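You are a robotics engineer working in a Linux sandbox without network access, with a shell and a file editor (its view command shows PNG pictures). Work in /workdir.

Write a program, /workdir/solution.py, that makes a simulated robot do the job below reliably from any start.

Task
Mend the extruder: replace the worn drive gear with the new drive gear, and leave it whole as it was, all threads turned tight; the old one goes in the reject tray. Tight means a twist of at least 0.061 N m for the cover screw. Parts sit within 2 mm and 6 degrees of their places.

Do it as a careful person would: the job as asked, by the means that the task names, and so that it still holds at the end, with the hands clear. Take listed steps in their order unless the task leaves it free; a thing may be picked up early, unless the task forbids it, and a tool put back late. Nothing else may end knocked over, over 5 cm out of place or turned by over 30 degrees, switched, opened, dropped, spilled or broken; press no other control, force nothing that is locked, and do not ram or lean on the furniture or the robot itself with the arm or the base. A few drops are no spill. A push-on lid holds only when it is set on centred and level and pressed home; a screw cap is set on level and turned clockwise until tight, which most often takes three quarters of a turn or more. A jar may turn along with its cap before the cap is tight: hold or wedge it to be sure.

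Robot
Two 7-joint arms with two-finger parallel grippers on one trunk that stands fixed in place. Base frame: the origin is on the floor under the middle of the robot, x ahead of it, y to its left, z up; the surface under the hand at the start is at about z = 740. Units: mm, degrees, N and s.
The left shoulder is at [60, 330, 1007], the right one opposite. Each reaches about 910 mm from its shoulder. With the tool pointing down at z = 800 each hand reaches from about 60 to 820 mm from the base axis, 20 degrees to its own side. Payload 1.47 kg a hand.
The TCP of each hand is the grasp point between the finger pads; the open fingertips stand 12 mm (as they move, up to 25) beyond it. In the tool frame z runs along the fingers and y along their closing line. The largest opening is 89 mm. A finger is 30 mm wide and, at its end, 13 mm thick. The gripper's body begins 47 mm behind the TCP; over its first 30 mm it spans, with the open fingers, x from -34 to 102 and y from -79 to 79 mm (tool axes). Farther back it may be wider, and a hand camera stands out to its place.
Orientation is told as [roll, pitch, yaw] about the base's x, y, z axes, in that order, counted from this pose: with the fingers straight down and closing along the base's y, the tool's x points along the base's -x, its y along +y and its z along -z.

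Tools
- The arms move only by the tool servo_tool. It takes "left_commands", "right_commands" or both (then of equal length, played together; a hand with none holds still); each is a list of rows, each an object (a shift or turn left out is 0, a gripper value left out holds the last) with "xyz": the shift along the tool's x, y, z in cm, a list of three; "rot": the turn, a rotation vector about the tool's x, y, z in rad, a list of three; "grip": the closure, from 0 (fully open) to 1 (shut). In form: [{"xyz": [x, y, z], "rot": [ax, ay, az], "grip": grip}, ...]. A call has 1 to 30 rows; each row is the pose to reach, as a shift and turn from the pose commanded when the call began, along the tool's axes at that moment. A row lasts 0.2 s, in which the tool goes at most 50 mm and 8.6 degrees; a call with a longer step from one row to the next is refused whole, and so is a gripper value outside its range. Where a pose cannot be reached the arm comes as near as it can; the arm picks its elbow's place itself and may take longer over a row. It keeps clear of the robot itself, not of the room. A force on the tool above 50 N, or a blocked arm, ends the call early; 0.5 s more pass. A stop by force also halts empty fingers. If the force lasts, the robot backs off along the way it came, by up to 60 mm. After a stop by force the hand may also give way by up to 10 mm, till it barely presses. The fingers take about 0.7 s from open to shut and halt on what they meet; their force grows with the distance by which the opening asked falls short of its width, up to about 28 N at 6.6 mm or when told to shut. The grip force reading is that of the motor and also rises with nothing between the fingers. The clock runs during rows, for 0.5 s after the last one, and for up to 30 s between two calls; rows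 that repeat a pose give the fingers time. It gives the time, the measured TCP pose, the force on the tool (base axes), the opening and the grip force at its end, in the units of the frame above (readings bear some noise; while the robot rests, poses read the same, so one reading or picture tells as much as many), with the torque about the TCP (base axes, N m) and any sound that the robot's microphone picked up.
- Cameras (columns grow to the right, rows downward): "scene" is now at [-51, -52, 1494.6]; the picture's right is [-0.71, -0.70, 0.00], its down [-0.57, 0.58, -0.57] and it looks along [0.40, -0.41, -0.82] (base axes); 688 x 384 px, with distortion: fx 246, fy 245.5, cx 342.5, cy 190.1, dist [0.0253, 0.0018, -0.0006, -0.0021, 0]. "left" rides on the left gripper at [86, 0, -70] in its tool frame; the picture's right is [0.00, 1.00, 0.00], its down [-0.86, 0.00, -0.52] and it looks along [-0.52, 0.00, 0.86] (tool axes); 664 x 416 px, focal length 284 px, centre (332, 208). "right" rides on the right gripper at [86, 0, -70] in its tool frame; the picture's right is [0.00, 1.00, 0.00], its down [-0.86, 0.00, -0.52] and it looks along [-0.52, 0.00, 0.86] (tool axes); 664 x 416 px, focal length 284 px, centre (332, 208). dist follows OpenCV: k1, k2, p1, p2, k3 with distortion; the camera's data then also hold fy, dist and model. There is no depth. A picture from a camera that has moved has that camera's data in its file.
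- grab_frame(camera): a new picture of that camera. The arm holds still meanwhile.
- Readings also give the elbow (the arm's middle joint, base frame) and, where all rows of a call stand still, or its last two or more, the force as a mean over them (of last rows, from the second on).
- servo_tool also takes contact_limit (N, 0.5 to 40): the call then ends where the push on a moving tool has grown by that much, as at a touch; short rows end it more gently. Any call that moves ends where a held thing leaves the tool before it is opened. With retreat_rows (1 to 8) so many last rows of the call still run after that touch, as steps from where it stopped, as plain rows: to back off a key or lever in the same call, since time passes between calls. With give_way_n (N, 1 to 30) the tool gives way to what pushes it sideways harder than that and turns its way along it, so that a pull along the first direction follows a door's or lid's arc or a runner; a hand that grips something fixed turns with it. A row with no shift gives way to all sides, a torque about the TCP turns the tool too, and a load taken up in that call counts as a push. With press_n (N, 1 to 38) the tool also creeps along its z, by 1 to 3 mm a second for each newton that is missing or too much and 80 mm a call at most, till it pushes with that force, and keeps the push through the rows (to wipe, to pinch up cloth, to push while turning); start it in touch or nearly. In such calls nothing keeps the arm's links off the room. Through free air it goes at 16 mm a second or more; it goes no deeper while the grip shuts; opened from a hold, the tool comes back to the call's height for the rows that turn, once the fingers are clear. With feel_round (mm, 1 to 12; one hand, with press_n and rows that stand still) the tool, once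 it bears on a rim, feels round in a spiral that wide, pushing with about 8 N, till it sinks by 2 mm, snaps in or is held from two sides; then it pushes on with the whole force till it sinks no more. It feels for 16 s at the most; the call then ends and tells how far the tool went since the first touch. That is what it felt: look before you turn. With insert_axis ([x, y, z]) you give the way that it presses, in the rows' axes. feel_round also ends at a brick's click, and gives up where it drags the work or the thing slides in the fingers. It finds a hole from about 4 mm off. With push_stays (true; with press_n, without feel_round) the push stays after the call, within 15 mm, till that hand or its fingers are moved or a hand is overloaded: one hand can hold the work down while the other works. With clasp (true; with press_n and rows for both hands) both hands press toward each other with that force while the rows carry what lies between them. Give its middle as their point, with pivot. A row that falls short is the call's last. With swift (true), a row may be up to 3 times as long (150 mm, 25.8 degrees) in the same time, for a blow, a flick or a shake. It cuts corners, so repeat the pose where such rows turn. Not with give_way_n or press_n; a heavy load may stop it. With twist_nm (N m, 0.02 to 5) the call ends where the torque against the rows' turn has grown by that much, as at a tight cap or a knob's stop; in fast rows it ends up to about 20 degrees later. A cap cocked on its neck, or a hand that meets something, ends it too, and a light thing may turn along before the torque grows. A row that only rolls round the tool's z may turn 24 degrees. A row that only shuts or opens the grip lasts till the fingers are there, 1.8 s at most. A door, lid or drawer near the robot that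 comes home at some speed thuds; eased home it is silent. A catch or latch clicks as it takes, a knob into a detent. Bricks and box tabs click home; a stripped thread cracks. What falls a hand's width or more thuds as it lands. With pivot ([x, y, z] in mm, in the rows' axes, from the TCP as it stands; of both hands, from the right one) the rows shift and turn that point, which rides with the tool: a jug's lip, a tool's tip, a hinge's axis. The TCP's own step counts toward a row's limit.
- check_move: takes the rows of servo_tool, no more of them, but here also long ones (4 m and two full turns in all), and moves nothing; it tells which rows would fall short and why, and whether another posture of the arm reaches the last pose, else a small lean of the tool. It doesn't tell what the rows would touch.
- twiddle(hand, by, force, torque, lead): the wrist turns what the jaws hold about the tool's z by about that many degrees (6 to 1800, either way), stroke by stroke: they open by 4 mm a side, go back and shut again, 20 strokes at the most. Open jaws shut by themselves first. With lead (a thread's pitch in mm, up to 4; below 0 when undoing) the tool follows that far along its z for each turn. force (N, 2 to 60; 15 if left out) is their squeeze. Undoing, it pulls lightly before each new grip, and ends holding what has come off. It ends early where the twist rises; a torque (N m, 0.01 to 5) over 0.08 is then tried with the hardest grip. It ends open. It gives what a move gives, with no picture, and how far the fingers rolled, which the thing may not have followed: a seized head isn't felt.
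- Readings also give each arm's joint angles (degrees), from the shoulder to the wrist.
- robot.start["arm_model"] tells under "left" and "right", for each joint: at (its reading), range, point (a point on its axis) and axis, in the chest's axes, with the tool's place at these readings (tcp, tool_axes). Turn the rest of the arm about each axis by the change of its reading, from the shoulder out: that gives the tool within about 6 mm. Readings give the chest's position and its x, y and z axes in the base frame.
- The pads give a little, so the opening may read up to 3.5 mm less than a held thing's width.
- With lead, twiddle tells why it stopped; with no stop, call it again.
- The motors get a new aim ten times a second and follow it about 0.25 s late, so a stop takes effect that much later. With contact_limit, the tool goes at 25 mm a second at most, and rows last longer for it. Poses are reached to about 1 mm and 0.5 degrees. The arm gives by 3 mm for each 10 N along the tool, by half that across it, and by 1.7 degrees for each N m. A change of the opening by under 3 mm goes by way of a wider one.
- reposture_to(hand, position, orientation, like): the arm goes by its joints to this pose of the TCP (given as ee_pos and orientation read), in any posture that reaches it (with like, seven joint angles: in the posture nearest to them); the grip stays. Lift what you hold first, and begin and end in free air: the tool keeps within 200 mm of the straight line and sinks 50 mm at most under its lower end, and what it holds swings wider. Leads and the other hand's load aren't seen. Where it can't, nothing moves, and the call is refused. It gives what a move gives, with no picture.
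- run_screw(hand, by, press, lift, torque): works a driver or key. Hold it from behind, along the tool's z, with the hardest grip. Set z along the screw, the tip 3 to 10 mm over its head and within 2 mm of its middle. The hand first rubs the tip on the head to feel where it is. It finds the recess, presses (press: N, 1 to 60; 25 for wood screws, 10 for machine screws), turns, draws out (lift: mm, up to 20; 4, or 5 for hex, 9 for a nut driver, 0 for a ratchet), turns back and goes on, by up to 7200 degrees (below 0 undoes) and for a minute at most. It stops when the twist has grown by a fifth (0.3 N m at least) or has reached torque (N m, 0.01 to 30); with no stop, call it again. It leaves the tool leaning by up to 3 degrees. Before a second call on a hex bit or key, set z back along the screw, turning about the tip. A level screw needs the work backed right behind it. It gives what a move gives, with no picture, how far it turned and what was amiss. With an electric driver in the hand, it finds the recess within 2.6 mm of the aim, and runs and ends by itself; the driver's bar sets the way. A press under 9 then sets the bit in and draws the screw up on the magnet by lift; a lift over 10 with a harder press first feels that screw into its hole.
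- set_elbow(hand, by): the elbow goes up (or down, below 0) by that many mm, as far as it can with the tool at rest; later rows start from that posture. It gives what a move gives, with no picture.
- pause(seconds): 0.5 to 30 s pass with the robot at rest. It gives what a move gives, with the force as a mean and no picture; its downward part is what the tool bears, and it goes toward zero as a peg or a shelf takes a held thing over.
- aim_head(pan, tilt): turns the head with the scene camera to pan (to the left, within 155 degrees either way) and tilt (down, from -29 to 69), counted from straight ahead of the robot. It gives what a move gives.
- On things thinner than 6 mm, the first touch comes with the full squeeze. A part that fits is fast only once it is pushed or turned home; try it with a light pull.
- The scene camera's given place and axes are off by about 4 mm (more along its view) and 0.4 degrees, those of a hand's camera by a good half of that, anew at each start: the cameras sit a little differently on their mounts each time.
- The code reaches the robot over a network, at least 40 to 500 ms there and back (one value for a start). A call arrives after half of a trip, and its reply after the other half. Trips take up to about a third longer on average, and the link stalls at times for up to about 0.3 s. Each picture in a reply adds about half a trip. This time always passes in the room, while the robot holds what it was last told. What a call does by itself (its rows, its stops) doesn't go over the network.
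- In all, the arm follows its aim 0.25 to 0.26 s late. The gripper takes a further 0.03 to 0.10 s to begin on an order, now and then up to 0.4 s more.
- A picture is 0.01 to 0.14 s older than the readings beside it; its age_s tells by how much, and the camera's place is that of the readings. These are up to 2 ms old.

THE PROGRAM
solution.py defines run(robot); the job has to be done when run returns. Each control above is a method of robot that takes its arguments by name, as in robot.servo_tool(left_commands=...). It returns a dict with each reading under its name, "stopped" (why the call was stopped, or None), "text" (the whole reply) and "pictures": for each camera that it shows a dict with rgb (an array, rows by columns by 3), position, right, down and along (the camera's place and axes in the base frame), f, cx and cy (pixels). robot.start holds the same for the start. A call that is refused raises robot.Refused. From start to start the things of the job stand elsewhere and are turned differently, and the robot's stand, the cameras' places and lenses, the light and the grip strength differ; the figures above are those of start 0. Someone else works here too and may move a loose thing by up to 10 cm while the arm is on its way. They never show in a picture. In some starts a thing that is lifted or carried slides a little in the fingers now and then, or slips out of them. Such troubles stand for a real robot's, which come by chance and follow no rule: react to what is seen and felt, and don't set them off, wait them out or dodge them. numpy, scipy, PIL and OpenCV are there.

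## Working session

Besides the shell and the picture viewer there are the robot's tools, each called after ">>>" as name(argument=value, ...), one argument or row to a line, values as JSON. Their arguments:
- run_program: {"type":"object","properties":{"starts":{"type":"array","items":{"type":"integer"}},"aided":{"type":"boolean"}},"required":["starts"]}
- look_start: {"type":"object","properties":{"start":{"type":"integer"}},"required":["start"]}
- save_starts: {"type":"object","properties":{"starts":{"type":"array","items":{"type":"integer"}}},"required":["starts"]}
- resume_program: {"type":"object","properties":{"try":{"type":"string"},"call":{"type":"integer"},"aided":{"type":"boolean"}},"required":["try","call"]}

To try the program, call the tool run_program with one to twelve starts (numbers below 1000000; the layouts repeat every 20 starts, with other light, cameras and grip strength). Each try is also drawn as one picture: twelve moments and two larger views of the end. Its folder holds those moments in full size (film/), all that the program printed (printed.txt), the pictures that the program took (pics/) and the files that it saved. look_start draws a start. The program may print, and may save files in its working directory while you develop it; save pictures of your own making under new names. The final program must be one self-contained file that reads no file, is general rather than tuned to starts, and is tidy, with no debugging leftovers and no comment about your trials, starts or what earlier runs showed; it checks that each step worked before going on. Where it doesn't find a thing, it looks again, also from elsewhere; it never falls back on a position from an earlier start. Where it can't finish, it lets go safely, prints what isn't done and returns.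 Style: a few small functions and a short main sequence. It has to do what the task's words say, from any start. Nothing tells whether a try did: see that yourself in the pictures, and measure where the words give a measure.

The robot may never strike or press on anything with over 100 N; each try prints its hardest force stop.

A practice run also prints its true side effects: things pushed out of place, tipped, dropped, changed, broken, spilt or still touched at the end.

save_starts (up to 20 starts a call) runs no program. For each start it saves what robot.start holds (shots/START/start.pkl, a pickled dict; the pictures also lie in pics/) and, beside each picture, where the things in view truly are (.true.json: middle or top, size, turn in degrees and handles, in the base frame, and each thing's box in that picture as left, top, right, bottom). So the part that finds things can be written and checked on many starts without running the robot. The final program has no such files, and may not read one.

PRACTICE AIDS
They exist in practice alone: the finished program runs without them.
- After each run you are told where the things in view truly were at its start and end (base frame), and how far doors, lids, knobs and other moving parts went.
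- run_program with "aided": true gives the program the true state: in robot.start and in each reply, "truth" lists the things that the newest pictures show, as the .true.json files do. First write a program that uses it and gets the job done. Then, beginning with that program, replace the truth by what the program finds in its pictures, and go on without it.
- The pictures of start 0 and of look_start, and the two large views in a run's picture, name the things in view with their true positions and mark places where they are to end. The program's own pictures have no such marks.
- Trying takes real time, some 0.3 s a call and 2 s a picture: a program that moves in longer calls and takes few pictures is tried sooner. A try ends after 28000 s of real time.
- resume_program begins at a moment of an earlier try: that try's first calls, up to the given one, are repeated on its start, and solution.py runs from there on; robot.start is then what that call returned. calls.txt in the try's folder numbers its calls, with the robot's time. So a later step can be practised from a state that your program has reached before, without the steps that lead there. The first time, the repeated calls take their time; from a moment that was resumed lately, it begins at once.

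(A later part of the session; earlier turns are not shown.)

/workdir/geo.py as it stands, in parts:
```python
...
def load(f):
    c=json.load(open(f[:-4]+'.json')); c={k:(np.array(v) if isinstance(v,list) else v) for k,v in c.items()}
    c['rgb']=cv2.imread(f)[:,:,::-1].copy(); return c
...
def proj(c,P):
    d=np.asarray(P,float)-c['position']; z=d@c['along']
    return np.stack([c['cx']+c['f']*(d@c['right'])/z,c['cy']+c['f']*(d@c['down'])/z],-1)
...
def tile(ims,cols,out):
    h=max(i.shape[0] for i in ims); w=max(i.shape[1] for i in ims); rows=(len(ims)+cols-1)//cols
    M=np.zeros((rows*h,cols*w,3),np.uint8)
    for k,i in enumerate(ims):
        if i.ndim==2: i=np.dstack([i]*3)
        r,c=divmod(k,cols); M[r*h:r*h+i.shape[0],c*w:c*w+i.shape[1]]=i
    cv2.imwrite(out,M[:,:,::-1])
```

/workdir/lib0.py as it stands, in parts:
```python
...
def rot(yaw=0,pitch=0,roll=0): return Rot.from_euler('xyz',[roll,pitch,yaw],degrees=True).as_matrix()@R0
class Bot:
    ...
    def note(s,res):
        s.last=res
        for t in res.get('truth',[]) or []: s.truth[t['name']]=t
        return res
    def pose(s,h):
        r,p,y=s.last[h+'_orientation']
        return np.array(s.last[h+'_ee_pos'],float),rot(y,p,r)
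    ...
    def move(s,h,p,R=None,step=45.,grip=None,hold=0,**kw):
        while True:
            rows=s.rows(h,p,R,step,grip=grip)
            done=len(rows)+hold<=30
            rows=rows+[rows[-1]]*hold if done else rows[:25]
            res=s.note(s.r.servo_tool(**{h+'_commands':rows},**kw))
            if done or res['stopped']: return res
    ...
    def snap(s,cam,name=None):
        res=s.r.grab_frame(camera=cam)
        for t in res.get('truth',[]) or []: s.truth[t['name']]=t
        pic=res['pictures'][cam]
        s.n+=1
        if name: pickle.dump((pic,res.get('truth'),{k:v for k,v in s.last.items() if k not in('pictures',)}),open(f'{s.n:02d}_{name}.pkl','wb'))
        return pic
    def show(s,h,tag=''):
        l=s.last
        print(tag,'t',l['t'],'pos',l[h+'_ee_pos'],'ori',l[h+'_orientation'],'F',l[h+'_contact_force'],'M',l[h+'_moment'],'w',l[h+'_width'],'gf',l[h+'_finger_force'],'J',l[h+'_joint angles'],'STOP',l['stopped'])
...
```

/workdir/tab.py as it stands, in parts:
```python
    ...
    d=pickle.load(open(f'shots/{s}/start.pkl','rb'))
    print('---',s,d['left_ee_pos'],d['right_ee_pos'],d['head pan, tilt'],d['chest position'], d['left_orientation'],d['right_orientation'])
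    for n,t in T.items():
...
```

View /workdir/v/a.png

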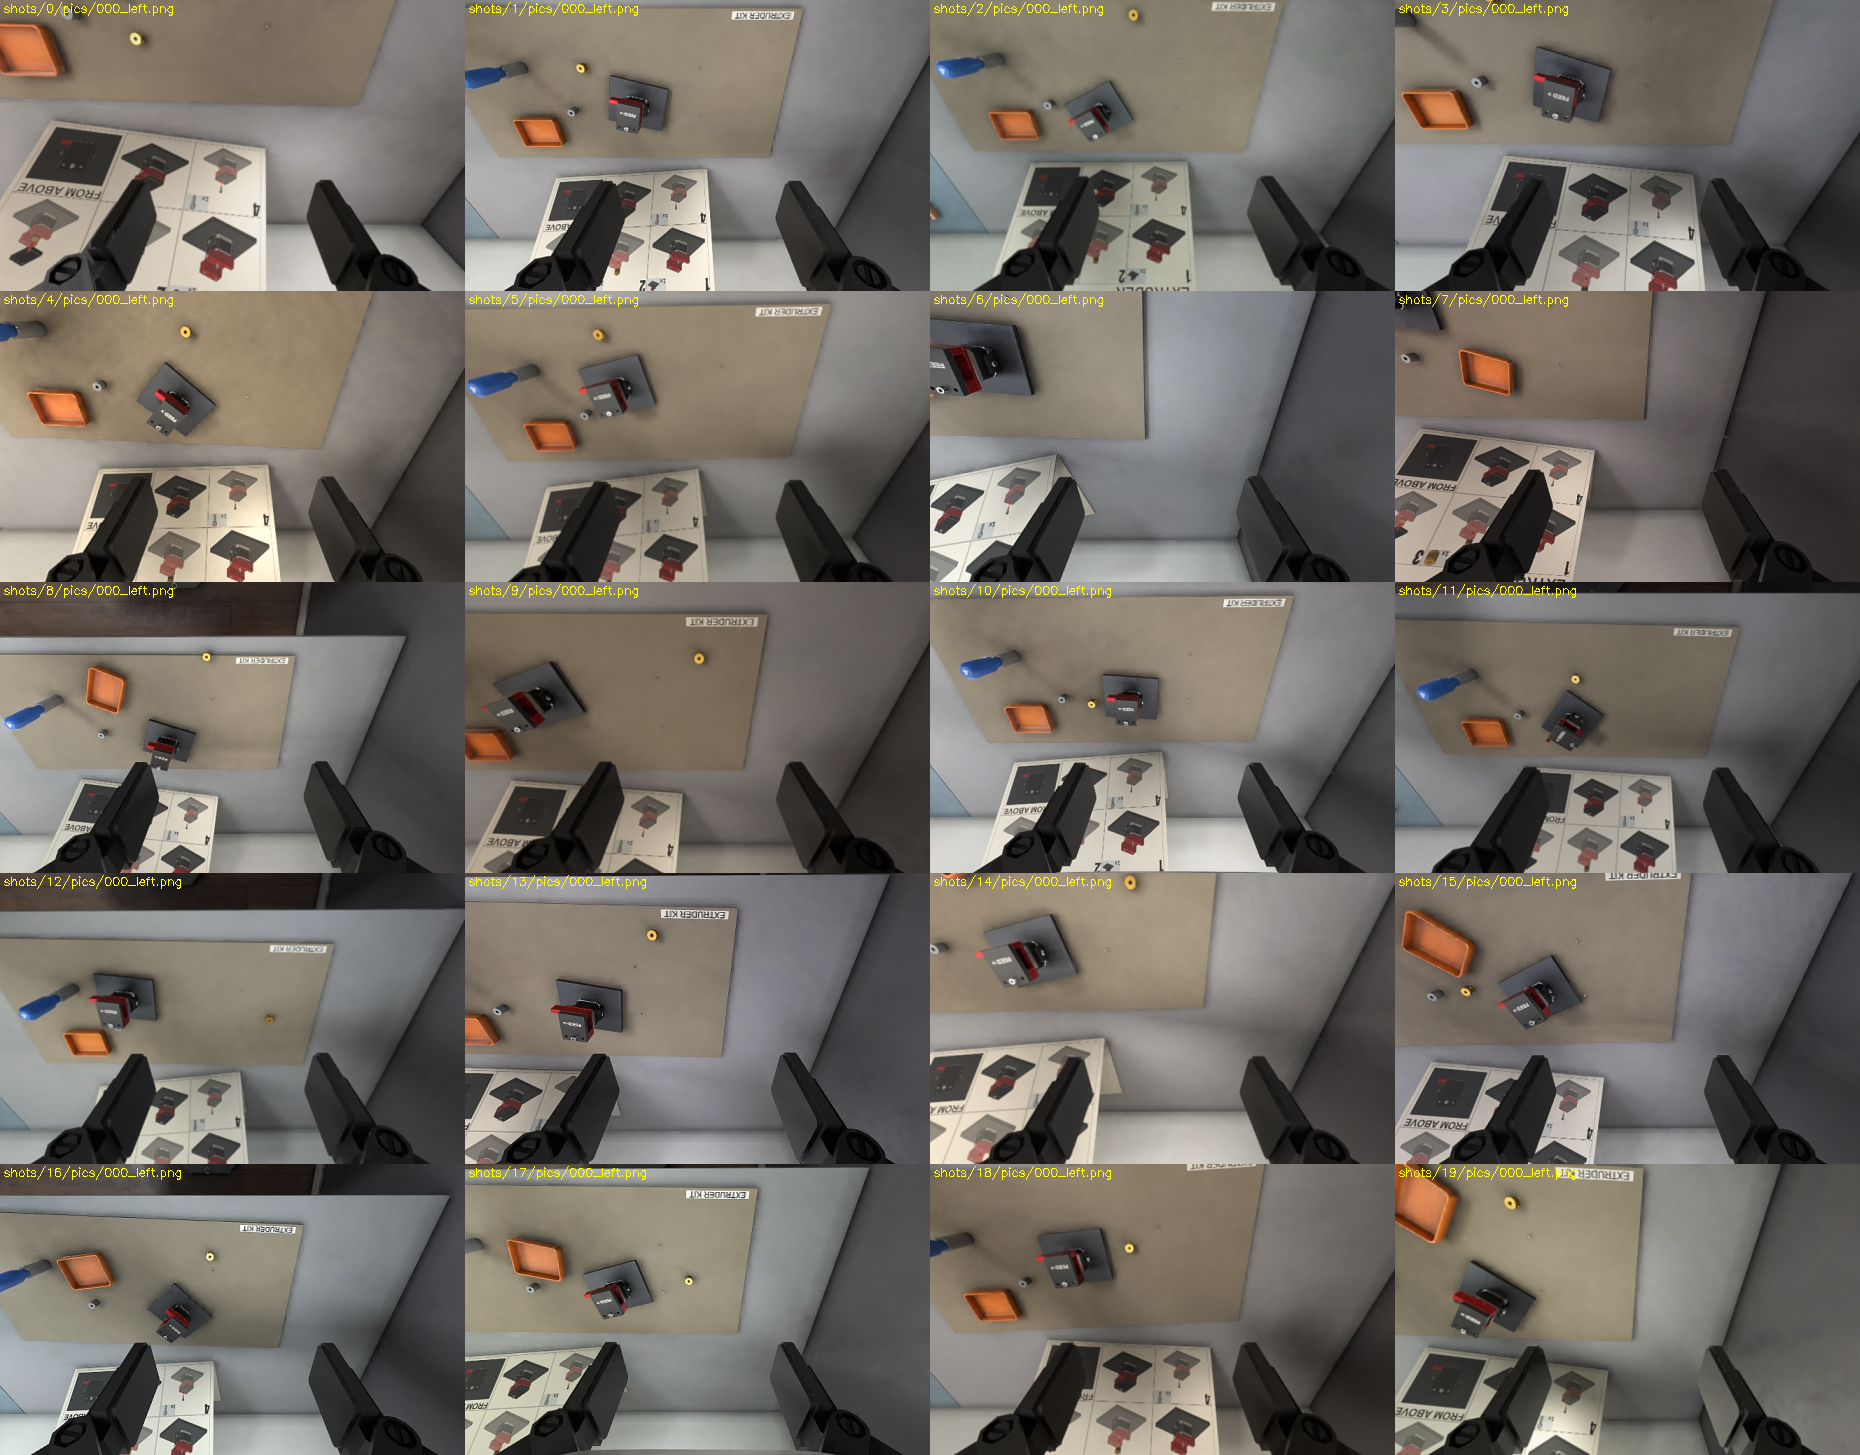

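```bash
cd /workdir; python3 - <<'E'
import pickle,numpy as np,glob
from lib0 import rot
for f in sorted(glob.glob('runs/007_start2/*.pkl'))+sorted(glob.glob('runs/003_start2/*.pkl')):
    c,t,d=pickle.load(open(f,'rb')); h='right'
    r,p,y=d[h+'_orientation']; R=rot(y,p,r)
    print(f[-14:],np.round(R.T@(c['position']-d[h+'_ee_pos']),2),np.round(R.T@c['along'],4),np.round(R.T@c['right'],4),c['age_s'],d[h+'_ee_pos'],d[h+'_orientation'])
E
```

```text
rt2/01_rel.pkl [ 86.26  -0.67 -69.91] [-0.5158 -0.0021  0.8567] [-8.e-04  1.e+00  2.e-03] 0.043 [456.0, 35.2, 859.9] [-0.2, -0.8, 55.7]
t2/02_over.pkl [ 85.61  -0.4  -69.35] [-0.5168 -0.0019  0.8562] [-4.e-04  1.e+00  2.e-03] 0.024 [439.5, 27.2, 890.9] [-0.1, -0.1, 25.9]
rt2/03_cov.pkl [ 86.16  -0.31 -69.9 ] [-0.5177 -0.0031  0.8556] [-0.0015  1.      0.0026] 0.037 [438.7, 26.1, 845.4] [-0.1, 0.2, 25.9]
2/04_covup.pkl [ 86.07  -0.36 -69.8 ] [-0.5179 -0.0027  0.8555] [-0.0013  1.      0.0024] 0.027 [440.0, 26.8, 885.9] [-0.1, 0.2, 25.9]
05_covdown.pkl [ 85.06  -1.18 -69.8 ] [-0.517  -0.0032  0.856 ] [-0.0023  1.      0.0025] 0.039 [309.6, 2.5, 790.1] [-0.1, -0.2, 0.3]
06_covdown.pkl [ 85.48  -0.67 -69.85] [-0.5184 -0.0025  0.8551] [-7.0e-04  1.0e+00  2.7e-03] 0.027 [310.2, -1.3, 773.5] [-0.1, -0.1, 0.3]
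07_covdown.pkl [ 85.28  -0.14 -70.55] [-0.5188 -0.003   0.8549] [-3.0e-04  1.0e+00  3.3e-03] 0.015 [310.1, -1.7, 808.1] [0.5, -0.1, 0.1]
t2/08_open.pkl [ 86.25  -0.68 -69.75] [-0.5197 -0.0027  0.8543] [-0.0028  1.      0.0014] 0.03 [433.1, 23.1, 854.4] [0.2, 0.5, 26.1]
t2/09_open.pkl [ 86.02  -0.75 -70.1 ] [-0.5188  0.0012  0.8549] [2.5e-03 1.0e+00 1.0e-04] 0.041 [437.5, 27.3, 855.4] [0.2, -0.2, -19.6]
t2/10_open.pkl [ 84.74  -0.12 -69.85] [-5.196e-01  5.000e-04  8.543e-01] [8.e-04 1.e+00 0.e+00] 0.025 [436.7, 28.3, 855.0] [0.0, 0.1, -63.7]
t2/11_open.pkl [ 85.21   0.1  -69.87] [-5.195e-01  3.000e-04  8.545e-01] [-5.0000e-04  1.0001e+00 -7.0000e-04] 0.029 [444.6, 8.7, 851.5] [0.0, 24.6, -63.9]
t2/12_open.pkl [ 84.94  -0.29 -70.2 ] [-0.5177  0.0032  0.8556] [ 0.0015  1.     -0.0028] 0.037 [438.3, 27.1, 855.4] [-0.2, 0.2, -110.2]
t2/13_open.pkl [ 85.49   0.86 -69.95] [-0.5169  0.0031  0.856 ] [ 0.0022  1.     -0.0023] 0.024 [436.6, 26.0, 854.4] [0.1, -0.1, -154.2]
t2/14_open.pkl [ 85.66   0.22 -69.35] [-0.518   0.0027  0.8554] [-2.0e-04  1.0e+00 -3.3e-03] 0.025 [420.9, 17.8, 852.5] [-0.1, 25.3, -153.4]
t2/01_leaf.pkl [ 86.19  -0.68 -69.79] [-0.5172 -0.0009  0.8559] [0.0011 1.     0.0017] 0.036 [543.4, 130.9, 1011.1] [-0.3, -39.0, 0.2]
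t2/02_leaf.pkl [ 85.39  -1.32 -69.27] [-0.5177 -0.0036  0.8555] [-0.0012  1.      0.0034] 0.014 [530.2, 132.2, 906.4] [0.2, -20.1, -0.2]
t2/03_leaf.pkl [ 85.19  -0.62 -69.78] [-0.5187 -0.0057  0.8551] [-0.0023  1.      0.0054] 0.034 [546.3, 23.0, 1009.1] [0.1, -38.8, 0.5]
t2/04_leaf.pkl [ 86.09  -0.87 -69.86] [-5.188e-01 -7.000e-04  8.549e-01] [0.0015 1.     0.0018] 0.045 [534.0, 22.8, 907.5] [0.2, -20.0, -0.5]
t2/05_leaf.pkl [ 84.34  -1.44 -69.7 ] [-0.5181 -0.0062  0.8553] [-0.0021  1.      0.006 ] 0.013 [541.9, -87.1, 1007.2] [-0.1, -39.1, 0.2]
t2/06_leaf.pkl [ 85.64  -0.6  -69.78] [-0.5183 -0.0016  0.8551] [-0.      1.      0.0018] 0.017 [530.4, -93.3, 906.8] [-0.4, -20.1, 0.1]
rt2/07_ext.pkl [ 85.94  -1.23 -69.75] [-0.5176 -0.004   0.8556] [-0.003   1.      0.0028] 0.028 [440.0, 27.0, 858.4] [0.1, 0.1, 26.2]
rt2/08_ext.pkl [ 8.641e+01  3.000e-02 -6.995e+01] [-0.5148 -0.0019  0.8573] [-5.0e-04  1.0e+00  1.8e-03] 0.023 [437.4, 27.3, 858.8] [0.0, 0.1, 83.9]
rt2/09_ext.pkl [ 86.69  -0.45 -69.95] [-0.5155 -0.0014  0.8569] [-7.0e-04  1.0e+00  1.4e-03] 0.024 [437.0, 27.4, 858.8] [0.0, 0.1, 84.4]
rt2/10_ext.pkl [ 85.38  -0.47 -69.85] [-0.519  -0.0023  0.8547] [-0.0013  1.      0.002 ] 0.039 [440.2, 24.7, 860.0] [0.1, -0.1, -33.9]
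rt2/11_ext.pkl [ 85.19  -0.25 -70.25] [-0.5188  0.0028  0.8548] [ 0.0022  1.     -0.0018] 0.037 [439.2, 26.4, 858.7] [0.0, -0.1, -94.2]
t2/12_gear.pkl [ 85.52  -1.33 -69.75] [-5.192e-01 -5.000e-04  8.547e-01] [-8.e-04  1.e+00  1.e-04] 0.023 [249.1, 117.5, 785.6] [0.1, 0.1, 0.1]
rt2/13_drv.pkl [ 84.96  -0.11 -69.7 ] [-0.517  -0.0053  0.856 ] [-8.0e-04  1.0e+00  5.7e-03] 0.021 [329.0, -157.5, 940.2] [0.2, -0.2, 0.1]
rt2/14_drv.pkl [ 85.61  -0.96 -70.5 ] [-5.174e-01 -6.000e-04  8.558e-01] [6.e-04 1.e+00 9.e-04] 0.019 [291.4, -160.1, 898.0] [0.0, -19.6, -0.2]
```

```bash
cd /workdir; cat > fit0.py <<'E'
import numpy as np, cv2, pickle, glob
from scipy.optimize import least_squares
from scipy.spatial.transform import Rotation as Rot
from geo import *
from lib0 import rot
def seg(a,b,n):
    a,b=np.array(a,float),np.array(b,float); s=((np.arange(n)+1)/(n+1))[:,None]
    return np.hstack([a+s*(b-a),np.tile((b-a)/np.linalg.norm(b-a),(n,1))])
def rect(x0,x1,y0,y1,z,n):
    c=[(x0,y0,z),(x1,y0,z),(x1,y1,z),(x0,y1,z)]
    return np.vstack([seg(c[i],c[(i+1)%4],n[i%2]) for i in range(4)])
def ring(x,y,z,r,n):
    a=np.arange(n)*2*np.pi/n
    return np.c_[x+r*np.cos(a),y+r*np.sin(a),a*0+z,-np.sin(a),np.cos(a),a*0]
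def hidden(P,eye,boxes):
    d=eye-P; out=np.zeros(len(P),bool)
    d=np.where(np.abs(d)<1e-9,1e-9,d)
    for b in boxes:
        lo,hi=np.array(b[0::2],float),np.array(b[1::2],float)
        inside=np.all((P>lo-.6)&(P<hi+.6),1)
        m=np.where(inside,-.3,1.5)[:,None]
        t0,t1=(lo-m-P)/d,(hi+m-P)/d
        a,bb=np.minimum(t0,t1).max(1),np.maximum(t0,t1).min(1)
        out|=(a<bb)&(bb>0)&(a<1)
    return out
def corr(c,m):
    B=np.array([c['right'],c['down'],c['along']]).T
    B2=B@Rot.from_rotvec(np.radians(m[3:6])).as_matrix()
    d=dict(c); d['position']=c['position']+B@m[:3]; d['right'],d['down'],d['along']=B2.T
    if len(m)>6: d['f']=c['f']*(1+m[6]/100)
    return d
def place(E,pose):
    R=Rot.from_euler('z',pose[3],degrees=True).as_matrix()
    return E[:,:3]@R.T+pose[:3],E[:,3:]@R.T,R
def match(c,P,T,reach):
    uv=proj(c,P); t=proj(c,P+.1*T)-uv; t/=np.linalg.norm(t,axis=1)[:,None]; n=np.c_[-t[:,1],t[:,0]]
    s=np.arange(-reach-1,reach+1.01,.25)
    prof=0
    for k in(-1,0,1):
        q=(uv[:,None]+s[None,:,None]*n[:,None]+k*.7*t[:,None]).astype(np.float32)
        prof=prof+cv2.remap(c['img'],q[...,0],q[...,1],cv2.INTER_CUBIC)/3
    g=np.linalg.norm(prof[:,4:]-prof[:,:-4],axis=2); s=s[2:-2]
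    pk=np.zeros_like(g); pk[:,1:-1]=(g[:,1:-1]>=g[:,2:])&(g[:,1:-1]>g[:,:-2])
    sc=pk*g*np.exp(-.5*(s/reach)**2)
    i=np.clip(sc.argmax(1),1,len(s)-2); r=np.arange(len(P))
    a,b,cc=g[r,i-1],g[r,i],g[r,i+1]
    off=s[i]+.25*np.clip(.5*(a-cc)/np.minimum(a-2*b+cc,-1e-6),-.5,.5)
    ok=(sc.max(1)>4)&(uv[:,0]>4)&(uv[:,0]<660)&(uv[:,1]>4)&(uv[:,1]<412)
    return uv+off[:,None]*n,n,ok
D0=dict(px=60,py=50,pz=8,bx=21,b0=13,b1=29,bz=72,l0=-26,l1=-18.5,lx0=-21,lx1=38,lz=71.5,hy=21,hr=2.4,gz=71,gr=8,gy=0,gx=0)
def model(D):
    E=np.vstack([rect(-D['px'],D['px'],-D['py'],D['py'],D['pz'],(30,25)),rect(-D['bx'],D['bx'],D['b0'],D['b1'],D['bz'],(20,8)),
      rect(D['lx0'],D['lx1'],D['l0'],D['l1'],D['lz'],(28,4)),ring(0,D['hy'],D['bz'],D['hr'],10),ring(D['gx'],D['gy'],D['gz'],D['gr'],24)])
    boxes=[(-25,25,-21,21,9,48),(-21,21,-26,29,48,56),(-21,21,13,29,56,72),(-21,38,-26,-18.5,56,71.5),(-16.5,-12.5,19,23,73,77),(12.5,16.5,19,23,73,77)]
    return E,boxes
if __name__=='__main__':
  for mode in('cam','tcp'):
    cs=[]
    for f in sorted(glob.glob('runs/007_start2/*open.pkl')):
        c,t,d=pickle.load(open(f,'rb')); c['img']=c['rgb'].astype(np.float32)
        if mode=='tcp':
            r,p,y=d['right_orientation']; R=rot(y,p,r)
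            c['position']=np.array(d['right_ee_pos'])+R@[85.7,0,-70]; c['along']=R@[-.5175,0,.8557]; c['right']=R@[0,1,0]; c['down']=np.cross(c['along'],c['right'])
        cs.append(c)
    keys=list(D0); x=np.r_[437,26,748,-64,np.zeros(6),[D0[k] for k in keys]]; x0=x.copy()
    for it,reach in enumerate((8,6,4,3,2,2,2)):
        D=dict(zip(keys,x[10:])); E,boxes=model(D); M=[]
        for c in cs:
            cc=corr(c,x[4:10]); P,T,R=place(E,x[:4]); q,n,ok=match(cc,P,T,reach)
            ok&=~hidden(E[:,:3],R.T@(cc['position']-x[:3]),boxes); M.append((q,n,ok))
        def res(x):
            E,_=model(dict(zip(keys,x[10:]))); P,T,R=place(E,x[:4])
            o=[((proj(corr(c,x[4:10]),P)-q)*n).sum(1)[ok] for c,(q,n,ok) in zip(cs,M)]
            w=np.full(len(keys),3 if it<3 else .05); w[keys.index('bz')]=100
            return np.concatenate(o+[(x[10:]-x0[10:])*w,x[4:7]*.1,x[7:10]*1])
        s=least_squares(res,x,loss='cauchy',f_scale=reach/4); x=s.x
    r=s.fun[:-len(keys)-6]
    print(mode,np.round(x[:10],2),'n',len(r),'med',np.median(abs(r)),'rms',np.sqrt(np.mean(r**2)))
    print({k:round(float(v),2) for k,v in zip(keys,x[10:])})
    E,_=model(dict(zip(keys,x[10:])))
    for c,(q,n,ok) in zip(cs,M):
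        cc=corr(c,x[4:10])
        f=lambda p:((proj(cc,place(E,np.r_[p[0],p[1],x[2],p[2]])[0])-q)*n).sum(1)[ok]
        s=least_squares(f,x[[0,1,3]],loss='cauchy',f_scale=.5); print('   single',np.round(s.x-x[[0,1,3]],2),round(np.median(abs(s.fun)),2))
    ims=[]
    for c,(q,n,ok) in zip(cs,M):
        im=cv2.resize(c['rgb'],None,fx=2,fy=2,interpolation=cv2.INTER_CUBIC)
        for p in proj(corr(c,x[4:10]),place(E,x[:4])[0])[ok]: cv2.circle(im,(int(round(p[0]*2+.5)),int(round(p[1]*2+.5))),1,(0,255,0),-1)
        ims.append(im[60:700,350:990])
    tile(ims[:6],3,f'v/{mode}.png')
E
python3 fit0.py
```

```text
cam [ 4.3773e+02  2.4830e+01  7.4836e+02 -6.3370e+01 -2.7700e+00  2.9900e+00
 -6.7000e-01  4.0000e-01  5.5000e-01 -7.9000e-01] n 1502 med 0.3706453372969052 rms 0.6211351010839746
{'px': 61.55, 'py': 51.09, 'pz': 9.04, 'bx': 21.39, 'b0': 13.47, 'b1': 26.18, 'bz': 72.0, 'l0': -26.5, 'l1': -18.73, 'lx0': -21.15, 'lx1': 36.95, 'lz': 71.79, 'hy': 21.73, 'hr': 2.55, 'gz': 71.68, 'gr': 8.19, 'gy': 0.06, 'gx': -0.15}
   single [-0.16  0.19 -0.05] 0.23
   single [-0.12 -0.12  0.15] 0.28
   single [ 0.21 -0.01  0.2 ] 0.24
   single [ 0.13 -0.06 -0.12] 0.31
   single [-0.2  -0.21 -0.08] 0.19
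   single [-0.1   0.37  0.06] 0.27
   single [ 0.02  0.09 -0.18] 0.21
tcp [ 4.3744e+02  2.6050e+01  7.4781e+02 -6.4330e+01 -1.4400e+00  1.8900e+00
 -2.0700e+00  2.3000e-01  1.2000e-01  1.4000e-01] n 1191 med 0.3393502908494796 rms 0.6622761595996524
{'px': 62.6, 'py': 51.72, 'pz': 8.41, 'bx': 21.49, 'b0': 13.54, 'b1': 26.58, 'bz': 72.0, 'l0': -27.48, 'l1': -19.07, 'lx0': -21.24, 'lx1': 37.99, 'lz': 71.86, 'hy': 21.98, 'hr': 2.58, 'gz': 71.42, 'gr': 8.37, 'gy': 0.02, 'gx': 0.32}
   single [-0.15  0.1   0.05] 0.23
   single [ 0.03 -0.25 -0.14] 0.21
   single [0.08 0.   0.12] 0.29
   single [-0.01 -0.02  0.11] 0.39
   single [ 0.11 -0.09 -0.15] 0.34
   single [-0.15  0.35 -0.03] 0.26
   single [ 0.02 -0.06 -0.02] 0.25
```

View /workdir/v/cam.png

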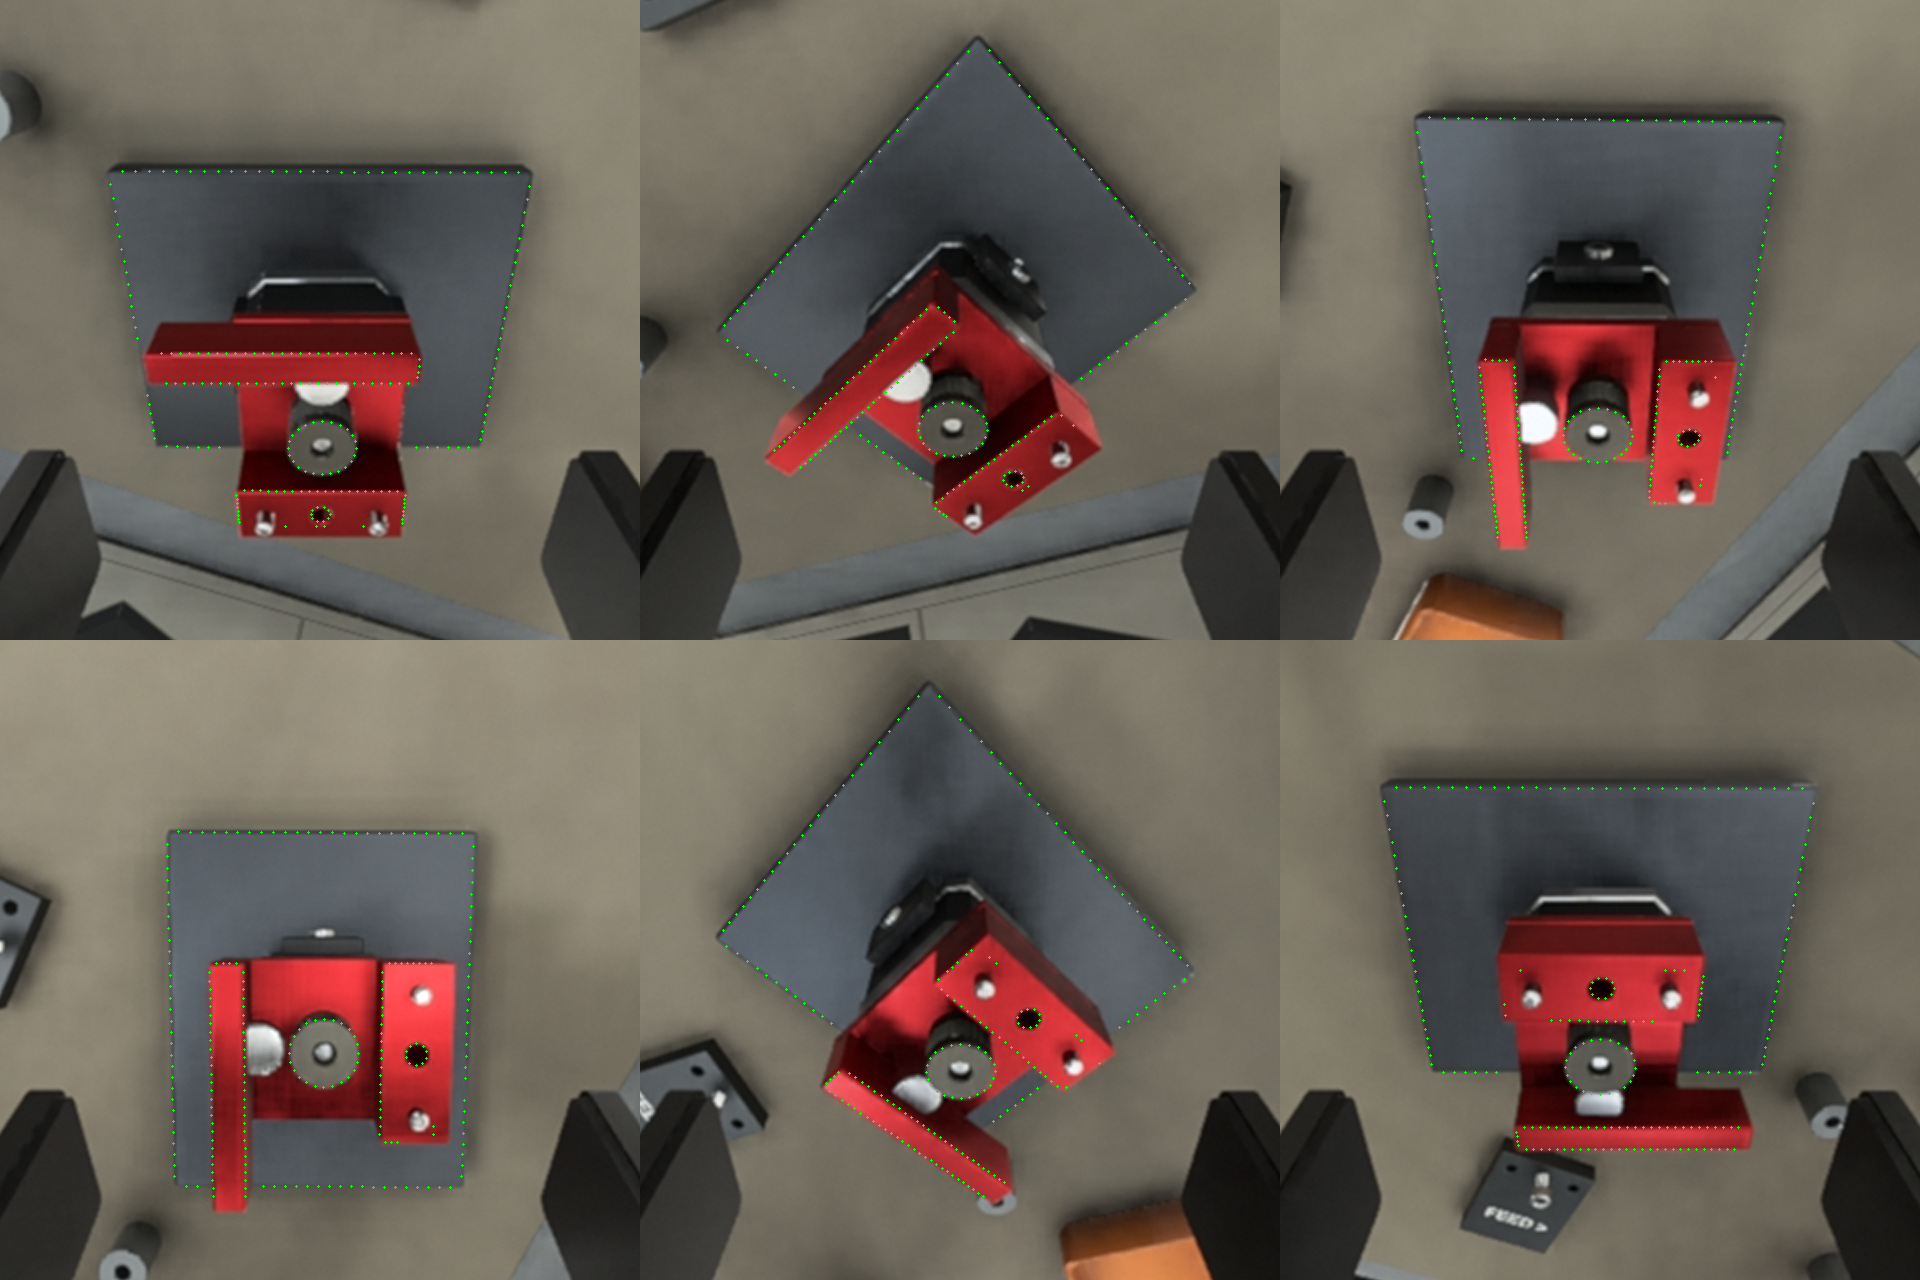

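```bash
cd /workdir; cat > fit1.py <<'E'
from fit0 import *
import sys
np.set_printoptions(suppress=True,linewidth=200)
def projd(c,P,m):
    c=corr(c,m[:7]); d=P-c['position']; z=d@c['along']; x=(d@c['right'])/z; y=(d@c['down'])/z
    k=1+m[7]/100*(x*x+y*y)
    return np.c_[c['cx']+m[8]+c['f']*x*k,c['cy']+m[9]+c['f']*y*k]
def model(D,eye):
    E=[rect(-D['bx'],D['bx'],D['b0'],D['b1'],D['bz'],(20,8)),
      rect(D['lx0'],D['lx1'],D['l0'],D['l1'],D['lz'],(28,4)),ring(0,D['hy'],D['bz'],D['hr'],10),ring(D['gx'],D['gy'],D['gz'],D['gr'],24)]
    px,py,pz=D['px'],D['py'],D['pz']
    for a,b,vis in(((-px,-py),(px,-py),eye[1]<-50),((-px,py),(px,py),eye[1]>50),((-px,-py),(-px,py),eye[0]<-60),((px,-py),(px,py),eye[0]>60)):
        z=0 if vis else pz
        E.append(seg((*a,z),(*b,z),25))
    boxes=[(-25,25,-21,21,9,48),(-21,21,-26,29,48,56),(-21,21,13,29,56,72),(-21,38,-26,-18.5,56,71.5),(-16.5,-12.5,19,23,73,77),(12.5,16.5,19,23,73,77)]
    return np.vstack(E),boxes
D0.update(b1=29.3)
for mode in('cam','tcp'):
  for lens in (0,1):
    cs=[]
    for f in sorted(glob.glob('runs/007_start2/*open.pkl')):
        c,t,d=pickle.load(open(f,'rb')); c['img']=c['rgb'].astype(np.float32)
        if mode=='tcp':
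            r,p,y=d['right_orientation']; R=rot(y,p,r)
            c['position']=np.array(d['right_ee_pos'])+R@[85.7,0,-70]; c['along']=R@[-.5175,0,.8557]; c['right']=R@[0,1,0]; c['down']=np.cross(c['along'],c['right'])
        cs.append(c)
    keys=list(D0); x=np.r_[437.4,26,748,-64,-1.4,1.9,-1,np.zeros(7),[D0[k] for k in keys]]; x0=x.copy()
    eyes=[place(np.zeros((1,6)),x[:4])[2].T@(c['position']-x[:3]) for c in cs]
    for it,reach in enumerate((4,3,3,2,2,2,1.5)):
        D=dict(zip(keys,x[14:])); M=[]
        for c,e in zip(cs,eyes):
            E,boxes=model(D,e)
            cc=corr(c,x[4:11]); P,T,R=place(E,x[:4]); q,n,ok=match(cc,P,T,reach)
            ok&=~hidden(E[:,:3],e,boxes); M.append((q,n,ok))
        def res(x):
            D=dict(zip(keys,x[14:]))
            o=[((projd(c,place(model(D,e)[0],x[:4])[0],x[4:14])-q)*n).sum(1)[ok] for c,e,(q,n,ok) in zip(cs,eyes,M)]
            return np.concatenate(o)
        w=np.full(len(keys),3 if it<2 else .05)
        for k in('bz','px','py'): w[keys.index(k)]=100
        wl=np.array([.1,.1,100,100]) if lens else np.full(4,100)
        def f(x):
            r=res(x); sc=reach/4
            return np.r_[np.sign(r)*sc*np.sqrt(np.log1p((r/sc)**2)),(x[14:]-x0[14:])*w,x[4:7]*.1,x[7:10]*1,x[10:14]*wl]
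        x=least_squares(f,x,max_nfev=15).x
    r=res(x)
    print(mode,lens,np.round(x[:14],2),'n',len(r),'med',np.median(abs(r)),'rms',np.sqrt(np.mean(r**2)))
    print({k:round(float(v),2) for k,v in zip(keys,x[14:])})
    for c,e,(q,n,ok) in zip(cs,eyes,M):
        E,_=model(dict(zip(keys,x[14:])),e)
        f=lambda p:((projd(c,place(E,np.r_[p[0],p[1],x[2],p[2]])[0],x[4:14])-q)*n).sum(1)[ok]
        s=least_squares(f,x[[0,1,3]],loss='cauchy',f_scale=.5); print('   single',np.round(s.x-x[[0,1,3]],2),round(np.median(abs(s.fun)),2))
E
time python3 fit1.py
```

```text
cam 0 [437.21  25.   748.79 -64.15  -2.09   2.02   0.66  -0.12   0.31  -0.15   0.    -0.    -0.    -0.  ] n 1529 med 0.2910716198584838 rms 0.6124442254157838
{'px': 60.0, 'py': 50.0, 'pz': 11.99, 'bx': 21.2, 'b0': 13.64, 'b1': 29.86, 'bz': 72.0, 'l0': -26.01, 'l1': -18.28, 'lx0': -20.6, 'lx1': 34.8, 'lz': 71.53, 'hy': 21.9, 'hr': 2.6, 'gz': 71.43, 'gr': 8.12, 'gy': 0.37, 'gx': 0.19}
   single [ 0.   -0.12  0.03] 0.19
   single [-0.15 -0.03  0.07] 0.39
   single [0.15 0.   0.14] 0.41
   single [ 0.26 -0.28 -0.2 ] 0.29
   single [-0.14 -0.11 -0.11] 0.26
   single [-0.06  0.11  0.11] 0.19
   single [ 0.03  0.   -0.11] 0.22
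cam 1 [437.23  25.01 748.62 -64.14  -2.13   1.42  -4.43  -0.27   0.32  -0.19   2.94   0.52  -0.    -0.  ] n 1453 med 0.304027455105886 rms 0.5763043108474988
{'px': 60.0, 'py': 50.0, 'pz': 11.69, 'bx': 21.36, 'b0': 13.79, 'b1': 28.36, 'bz': 72.0, 'l0': -26.24, 'l1': -18.43, 'lx0': -20.77, 'lx1': 35.06, 'lz': 71.56, 'hy': 22.12, 'hr': 2.65, 'gz': 71.48, 'gr': 8.19, 'gy': 0.39, 'gx': 0.2}
   single [-0.01 -0.09  0.06] 0.15
   single [-0.15 -0.04 -0.09] 0.36
   single [0.15 0.03 0.07] 0.42
   single [ 0.22 -0.2  -0.16] 0.33
   single [-0.21 -0.14 -0.18] 0.24
   single [-0.04  0.09  0.15] 0.24
   single [ 0.05  0.01 -0.09] 0.22
tcp 0 [437.41  26.12 747.47 -64.85  -0.94   1.76   1.27   0.08  -0.06   0.52   0.     0.     0.    -0.  ] n 1434 med 0.3619126554788914 rms 0.6541208458761043
{'px': 60.0, 'py': 50.0, 'pz': 12.58, 'bx': 21.0, 'b0': 13.19, 'b1': 28.69, 'bz': 72.0, 'l0': -26.47, 'l1': -18.73, 'lx0': -20.7, 'lx1': 38.01, 'lz': 71.7, 'hy': 21.47, 'hr': 2.54, 'gz': 71.4, 'gr': 8.19, 'gy': 0.0, 'gx': 0.4}
   single [-0.06  0.04 -0.02] 0.22
   single [ 0.07 -0.11 -0.04] 0.35
   single [ 0.24 -0.32  0.08] 0.41
   single [-0.02 -0.1   0.14] 0.28
   single [ 0.13  0.03 -0.13] 0.24
   single [-0.27  0.33  0.05] 0.26
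   single [ 0.05 -0.07 -0.01] 0.32
tcp 1 [436.9   25.9  747.62 -64.45  -1.3    0.02  -7.43  -0.55   0.07   0.22   5.11  -0.17  -0.    -0.  ] n 1448 med 0.3421338525998856 rms 0.6100995408146316
{'px': 60.0, 'py': 50.0, 'pz': 12.44, 'bx': 21.31, 'b0': 14.0, 'b1': 28.22, 'bz': 72.0, 'l0': -26.35, 'l1': -18.48, 'lx0': -20.97, 'lx1': 37.15, 'lz': 71.66, 'hy': 22.43, 'hr': 2.6, 'gz': 71.41, 'gr': 8.32, 'gy': 0.61, 'gx': 0.41}
   single [-0.01  0.03  0.04] 0.17
   single [ 0.05 -0.28 -0.03] 0.35
   single [-0.06  0.33  0.01] 0.39
   single [-0.03  0.    0.04] 0.41
   single [ 0.2  -0.01 -0.3 ] 0.33
   single [-0.2   0.22  0.1 ] 0.24
   single [ 0.02 -0.08 -0.12] 0.27
real	2m2.686s
user	2m43.034s
sys	0m0.225s
```

```bash
cd /workdir; tail -3 runs/007_start2/calls.txt; cat > ex6.py <<'E'
def run(robot):
    b=Bot(robot); h='right'
    b.note(robot.pause(seconds=0.5))
    rng=np.random.default_rng(0)
    R=rot(26,28); p=np.array([437,26,815])-R@[0,0,50]
    b.move(h,p+[0,0,20],R); b.move(h,p,R)
    for i in range(12):
        Rn=Rot.from_rotvec(rng.normal(0,0.008,3)).as_matrix()@R
        b.move(h,p+rng.normal(0,1,3),Rn,hold=1); b.snap(h,'jig'); b.show(h)
    print('repeat')
    for i in range(8):
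        d=R.T@[0,0,1.0]
        lat=R.T@[0.03*(i>=3),0.03*(i>=5),0] if i in(3,5) else np.zeros(3)
        if i==5: lat=R.T@[0,0.03,0]
        rows=[{'xyz':list(lat+d*k)} for k in (0.5,1,1,0.75,0.5,0.25,0)]
        b.note(robot.servo_tool(right_commands=rows)); b.show(h); b.snap(h,'rep')
    print('small steps')
    for i in range(16):
        b.note(robot.servo_tool(right_commands=[{'xyz':list(R.T@[0.02 if i<8 else -0.02,0,0])}])); b.show(h)
E
cat lib0.py ex6.py > solution.py
```

```text
89 280.1 s servo_tool
90 280.5 s grab_frame
91 284.0 s servo_tool
```

>>> resume_program(
  try="007_start2",
  call=91,
)

```text
start 2: the program ran to its end; ended at 350 s after 59 calls; force stops 0; side effects: none; picture: runs/008_start2/film.png
truly, at the start (base frame, mm): extruder middle [437.0, 26.0, 786.0], turned -64.0 degrees; extruder cover middle [439.0, 26.0, 824.0], turned -64.0 degrees; new drive gear middle [253.0, 117.0, 755.0], turned 148.0 degrees; cover screw middle [456.0, 35.0, 823.0], turned -64.0 degrees; reject top [465.0, -171.0, 752.0], turned -91.0 degrees; hex screwdriver middle [325.0, -159.0, 809.0], turned -91.0 degrees; reject tray middle [465.0, -171.0, 759.0], turned -91.0 degrees; extruder kit board middle [387.0, 30.0, 770.0], turned -91.0 degrees; extruder leaflet middle [679.0, 24.0, 873.0], turned -90.0 degrees
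truly, at the end (base frame, mm): extruder middle [437.0, 26.0, 786.0], turned -64.0 degrees; extruder cover middle [311.0, -2.0, 752.0], turned -90.0 degrees; new drive gear middle [253.0, 117.0, 755.0], turned 148.0 degrees; cover screw middle [330.0, -1.0, 758.0], turned 33.0 degrees; worn drive gear middle [437.0, 26.0, 812.0], turned -64.0 degrees; reject top [465.0, -171.0, 752.0], turned -91.0 degrees; extruder kit board middle [387.0, 30.0, 770.0], turned -91.0 degrees; extruder leaflet middle [679.0, 24.0, 873.0], turned -90.0 degrees; reject tray middle [465.0, -171.0, 759.0], turned -91.0 degrees; hex screwdriver middle [325.0, -159.0, 809.0], turned -91.0 degrees
 860.0] ori [0.9, 28.3, 26.9] F [0.0, -0.1, 0.8] M [-0.01, 0.02, 0.0] w 88.9 gf 0.0 J [14.9, 51.0, 40.9, 69.6, -18.6, 95.4, -152.9] STOP None
 t 335.8 pos [456.5, 37.4, 860.0] ori [0.9, 28.3, 26.9] F [0.5, -0.5, -0.4] M [-0.02, 0.04, 0.01] w 88.9 gf 0.0 J [14.9, 51.0, 40.9, 69.6, -18.6, 95.4, -152.9] STOP None
 t 336.9 pos [457.8, 36.5, 860.0] ori [0.9, 28.3, 26.9] F [-0.3, 0.0, 0.2] M [-0.01, 0.01, -0.04] w 88.9 gf 0.0 J [14.8, 51.0, 40.9, 69.5, -18.7, 95.5, -153.0] STOP None
 t 337.9 pos [457.7, 36.6, 860.0] ori [0.9, 28.3, 26.9] F [0.6, 0.3, 0.2] M [-0.02, -0.01, -0.01] w 88.9 gf 0.0 J [14.9, 51.0, 40.9, 69.5, -18.7, 95.5, -153.0] STOP None
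 t 339.0 pos [457.7, 36.6, 860.0] ori [0.9, 28.3, 26.9] F [0.0, 0.5, -0.2] M [0.03, -0.04, 0.0] w 88.9 gf 0.0 J [14.9, 51.0, 40.9, 69.5, -18.7, 95.5, -153.0] STOP None
 t 340.1 pos [458.8, 36.8, 860.2] ori [0.9, 28.3, 26.9] F [-0.5, 0.0, 0.2] M [0.02, 0.02, 0.02] w 88.9 gf 0.1 J [15.0, 51.2, 40.8, 69.1, -18.7, 95.6, -153.1] STOP None
 t 341.1 pos [458.7, 36.8, 860.1] ori [0.9, 28.3, 26.9] F [0.4, 0.1, 0.0] M [0.02, 0.03, -0.02] w 88.9 gf 0.1 J [15.0, 51.2, 40.8, 69.1, -18.7, 95.6, -153.1] STOP None
 t 342.2 pos [458.7, 36.8, 860.1] ori [0.9, 28.3, 26.9] F [0.3, -0.5, -0.5] M [0.0, 0.05, 0.0] w 88.9 gf 0.0 J [15.0, 51.2, 40.8, 69.1, -18.7, 95.6, -153.1] STOP None
 t 343.2 pos [458.7, 36.8, 860.1] ori [0.9, 28.3, 26.9] F [0.5, -0.2, -0.2] M [0.02, -0.02, 0.01] w 88.9 gf 0.2 J [15.0, 51.2, 40.8, 69.1, -18.7, 95.6, -153.1] STOP None
 t 344.3 pos [457.5, 36.6, 860.0] ori [0.9, 28.3, 26.9] F [-0.2, -0.3, 0.6] M [-0.02, 0.05, 0.0] w 88.9 gf 0.1 J [14.9, 51.0, 40.9, 69.5, -18.7, 95.4, -153.0] STOP None
 t 345.4 pos [457.6, 36.6, 860.0] ori [0.9, 28.3, 26.9] F [-0.4, 0.0, 0.4] M [-0.02, 0.02, 0.0] w 88.9 gf 0.2 J [14.9, 51.0, 40.9, 69.5, -18.7, 95.5, -153.0] STOP None
 t 346.4 pos [457.6, 36.6, 860.0] ori [0.9, 28.3, 26.9] F [0.1, 0.9, -0.2] M [0.01, 0.02, 0.02] w 88.9 gf 0.0 J [14.9, 51.0, 40.9, 69.5, -18.7, 95.5, -153.0] STOP None
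 t 347.5 pos [457.6, 36.6, 860.0] ori [0.9, 28.3, 26.9] F [0.2, -0.5, 0.2] M [-0.03, 0.0, 0.04] w 88.9 gf 0.0 J [14.9, 51.0, 40.9, 69.5, -18.7, 95.5, -153.0] STOP None
 t 348.6 pos [457.6, 36.6, 860.0] ori [0.9, 28.3, 26.9] F [-0.3, 1.0, 0.0] M [0.05, 0.01, 0.01] w 88.9 gf 0.1 J [14.9, 51.0, 40.9, 69.5, -18.7, 95.5, -153.0] STOP None
 t 349.6 pos [456.6, 36.6, 860.1] ori [0.9, 28.3, 26.9] F [0.6, 0.3, 0.5] M [0.0, -0.05, 0.0] w 88.9 gf 0.1 J [14.7, 50.9, 41.0, 69.8, -18.6, 95.3, -152.9] STOP None
```

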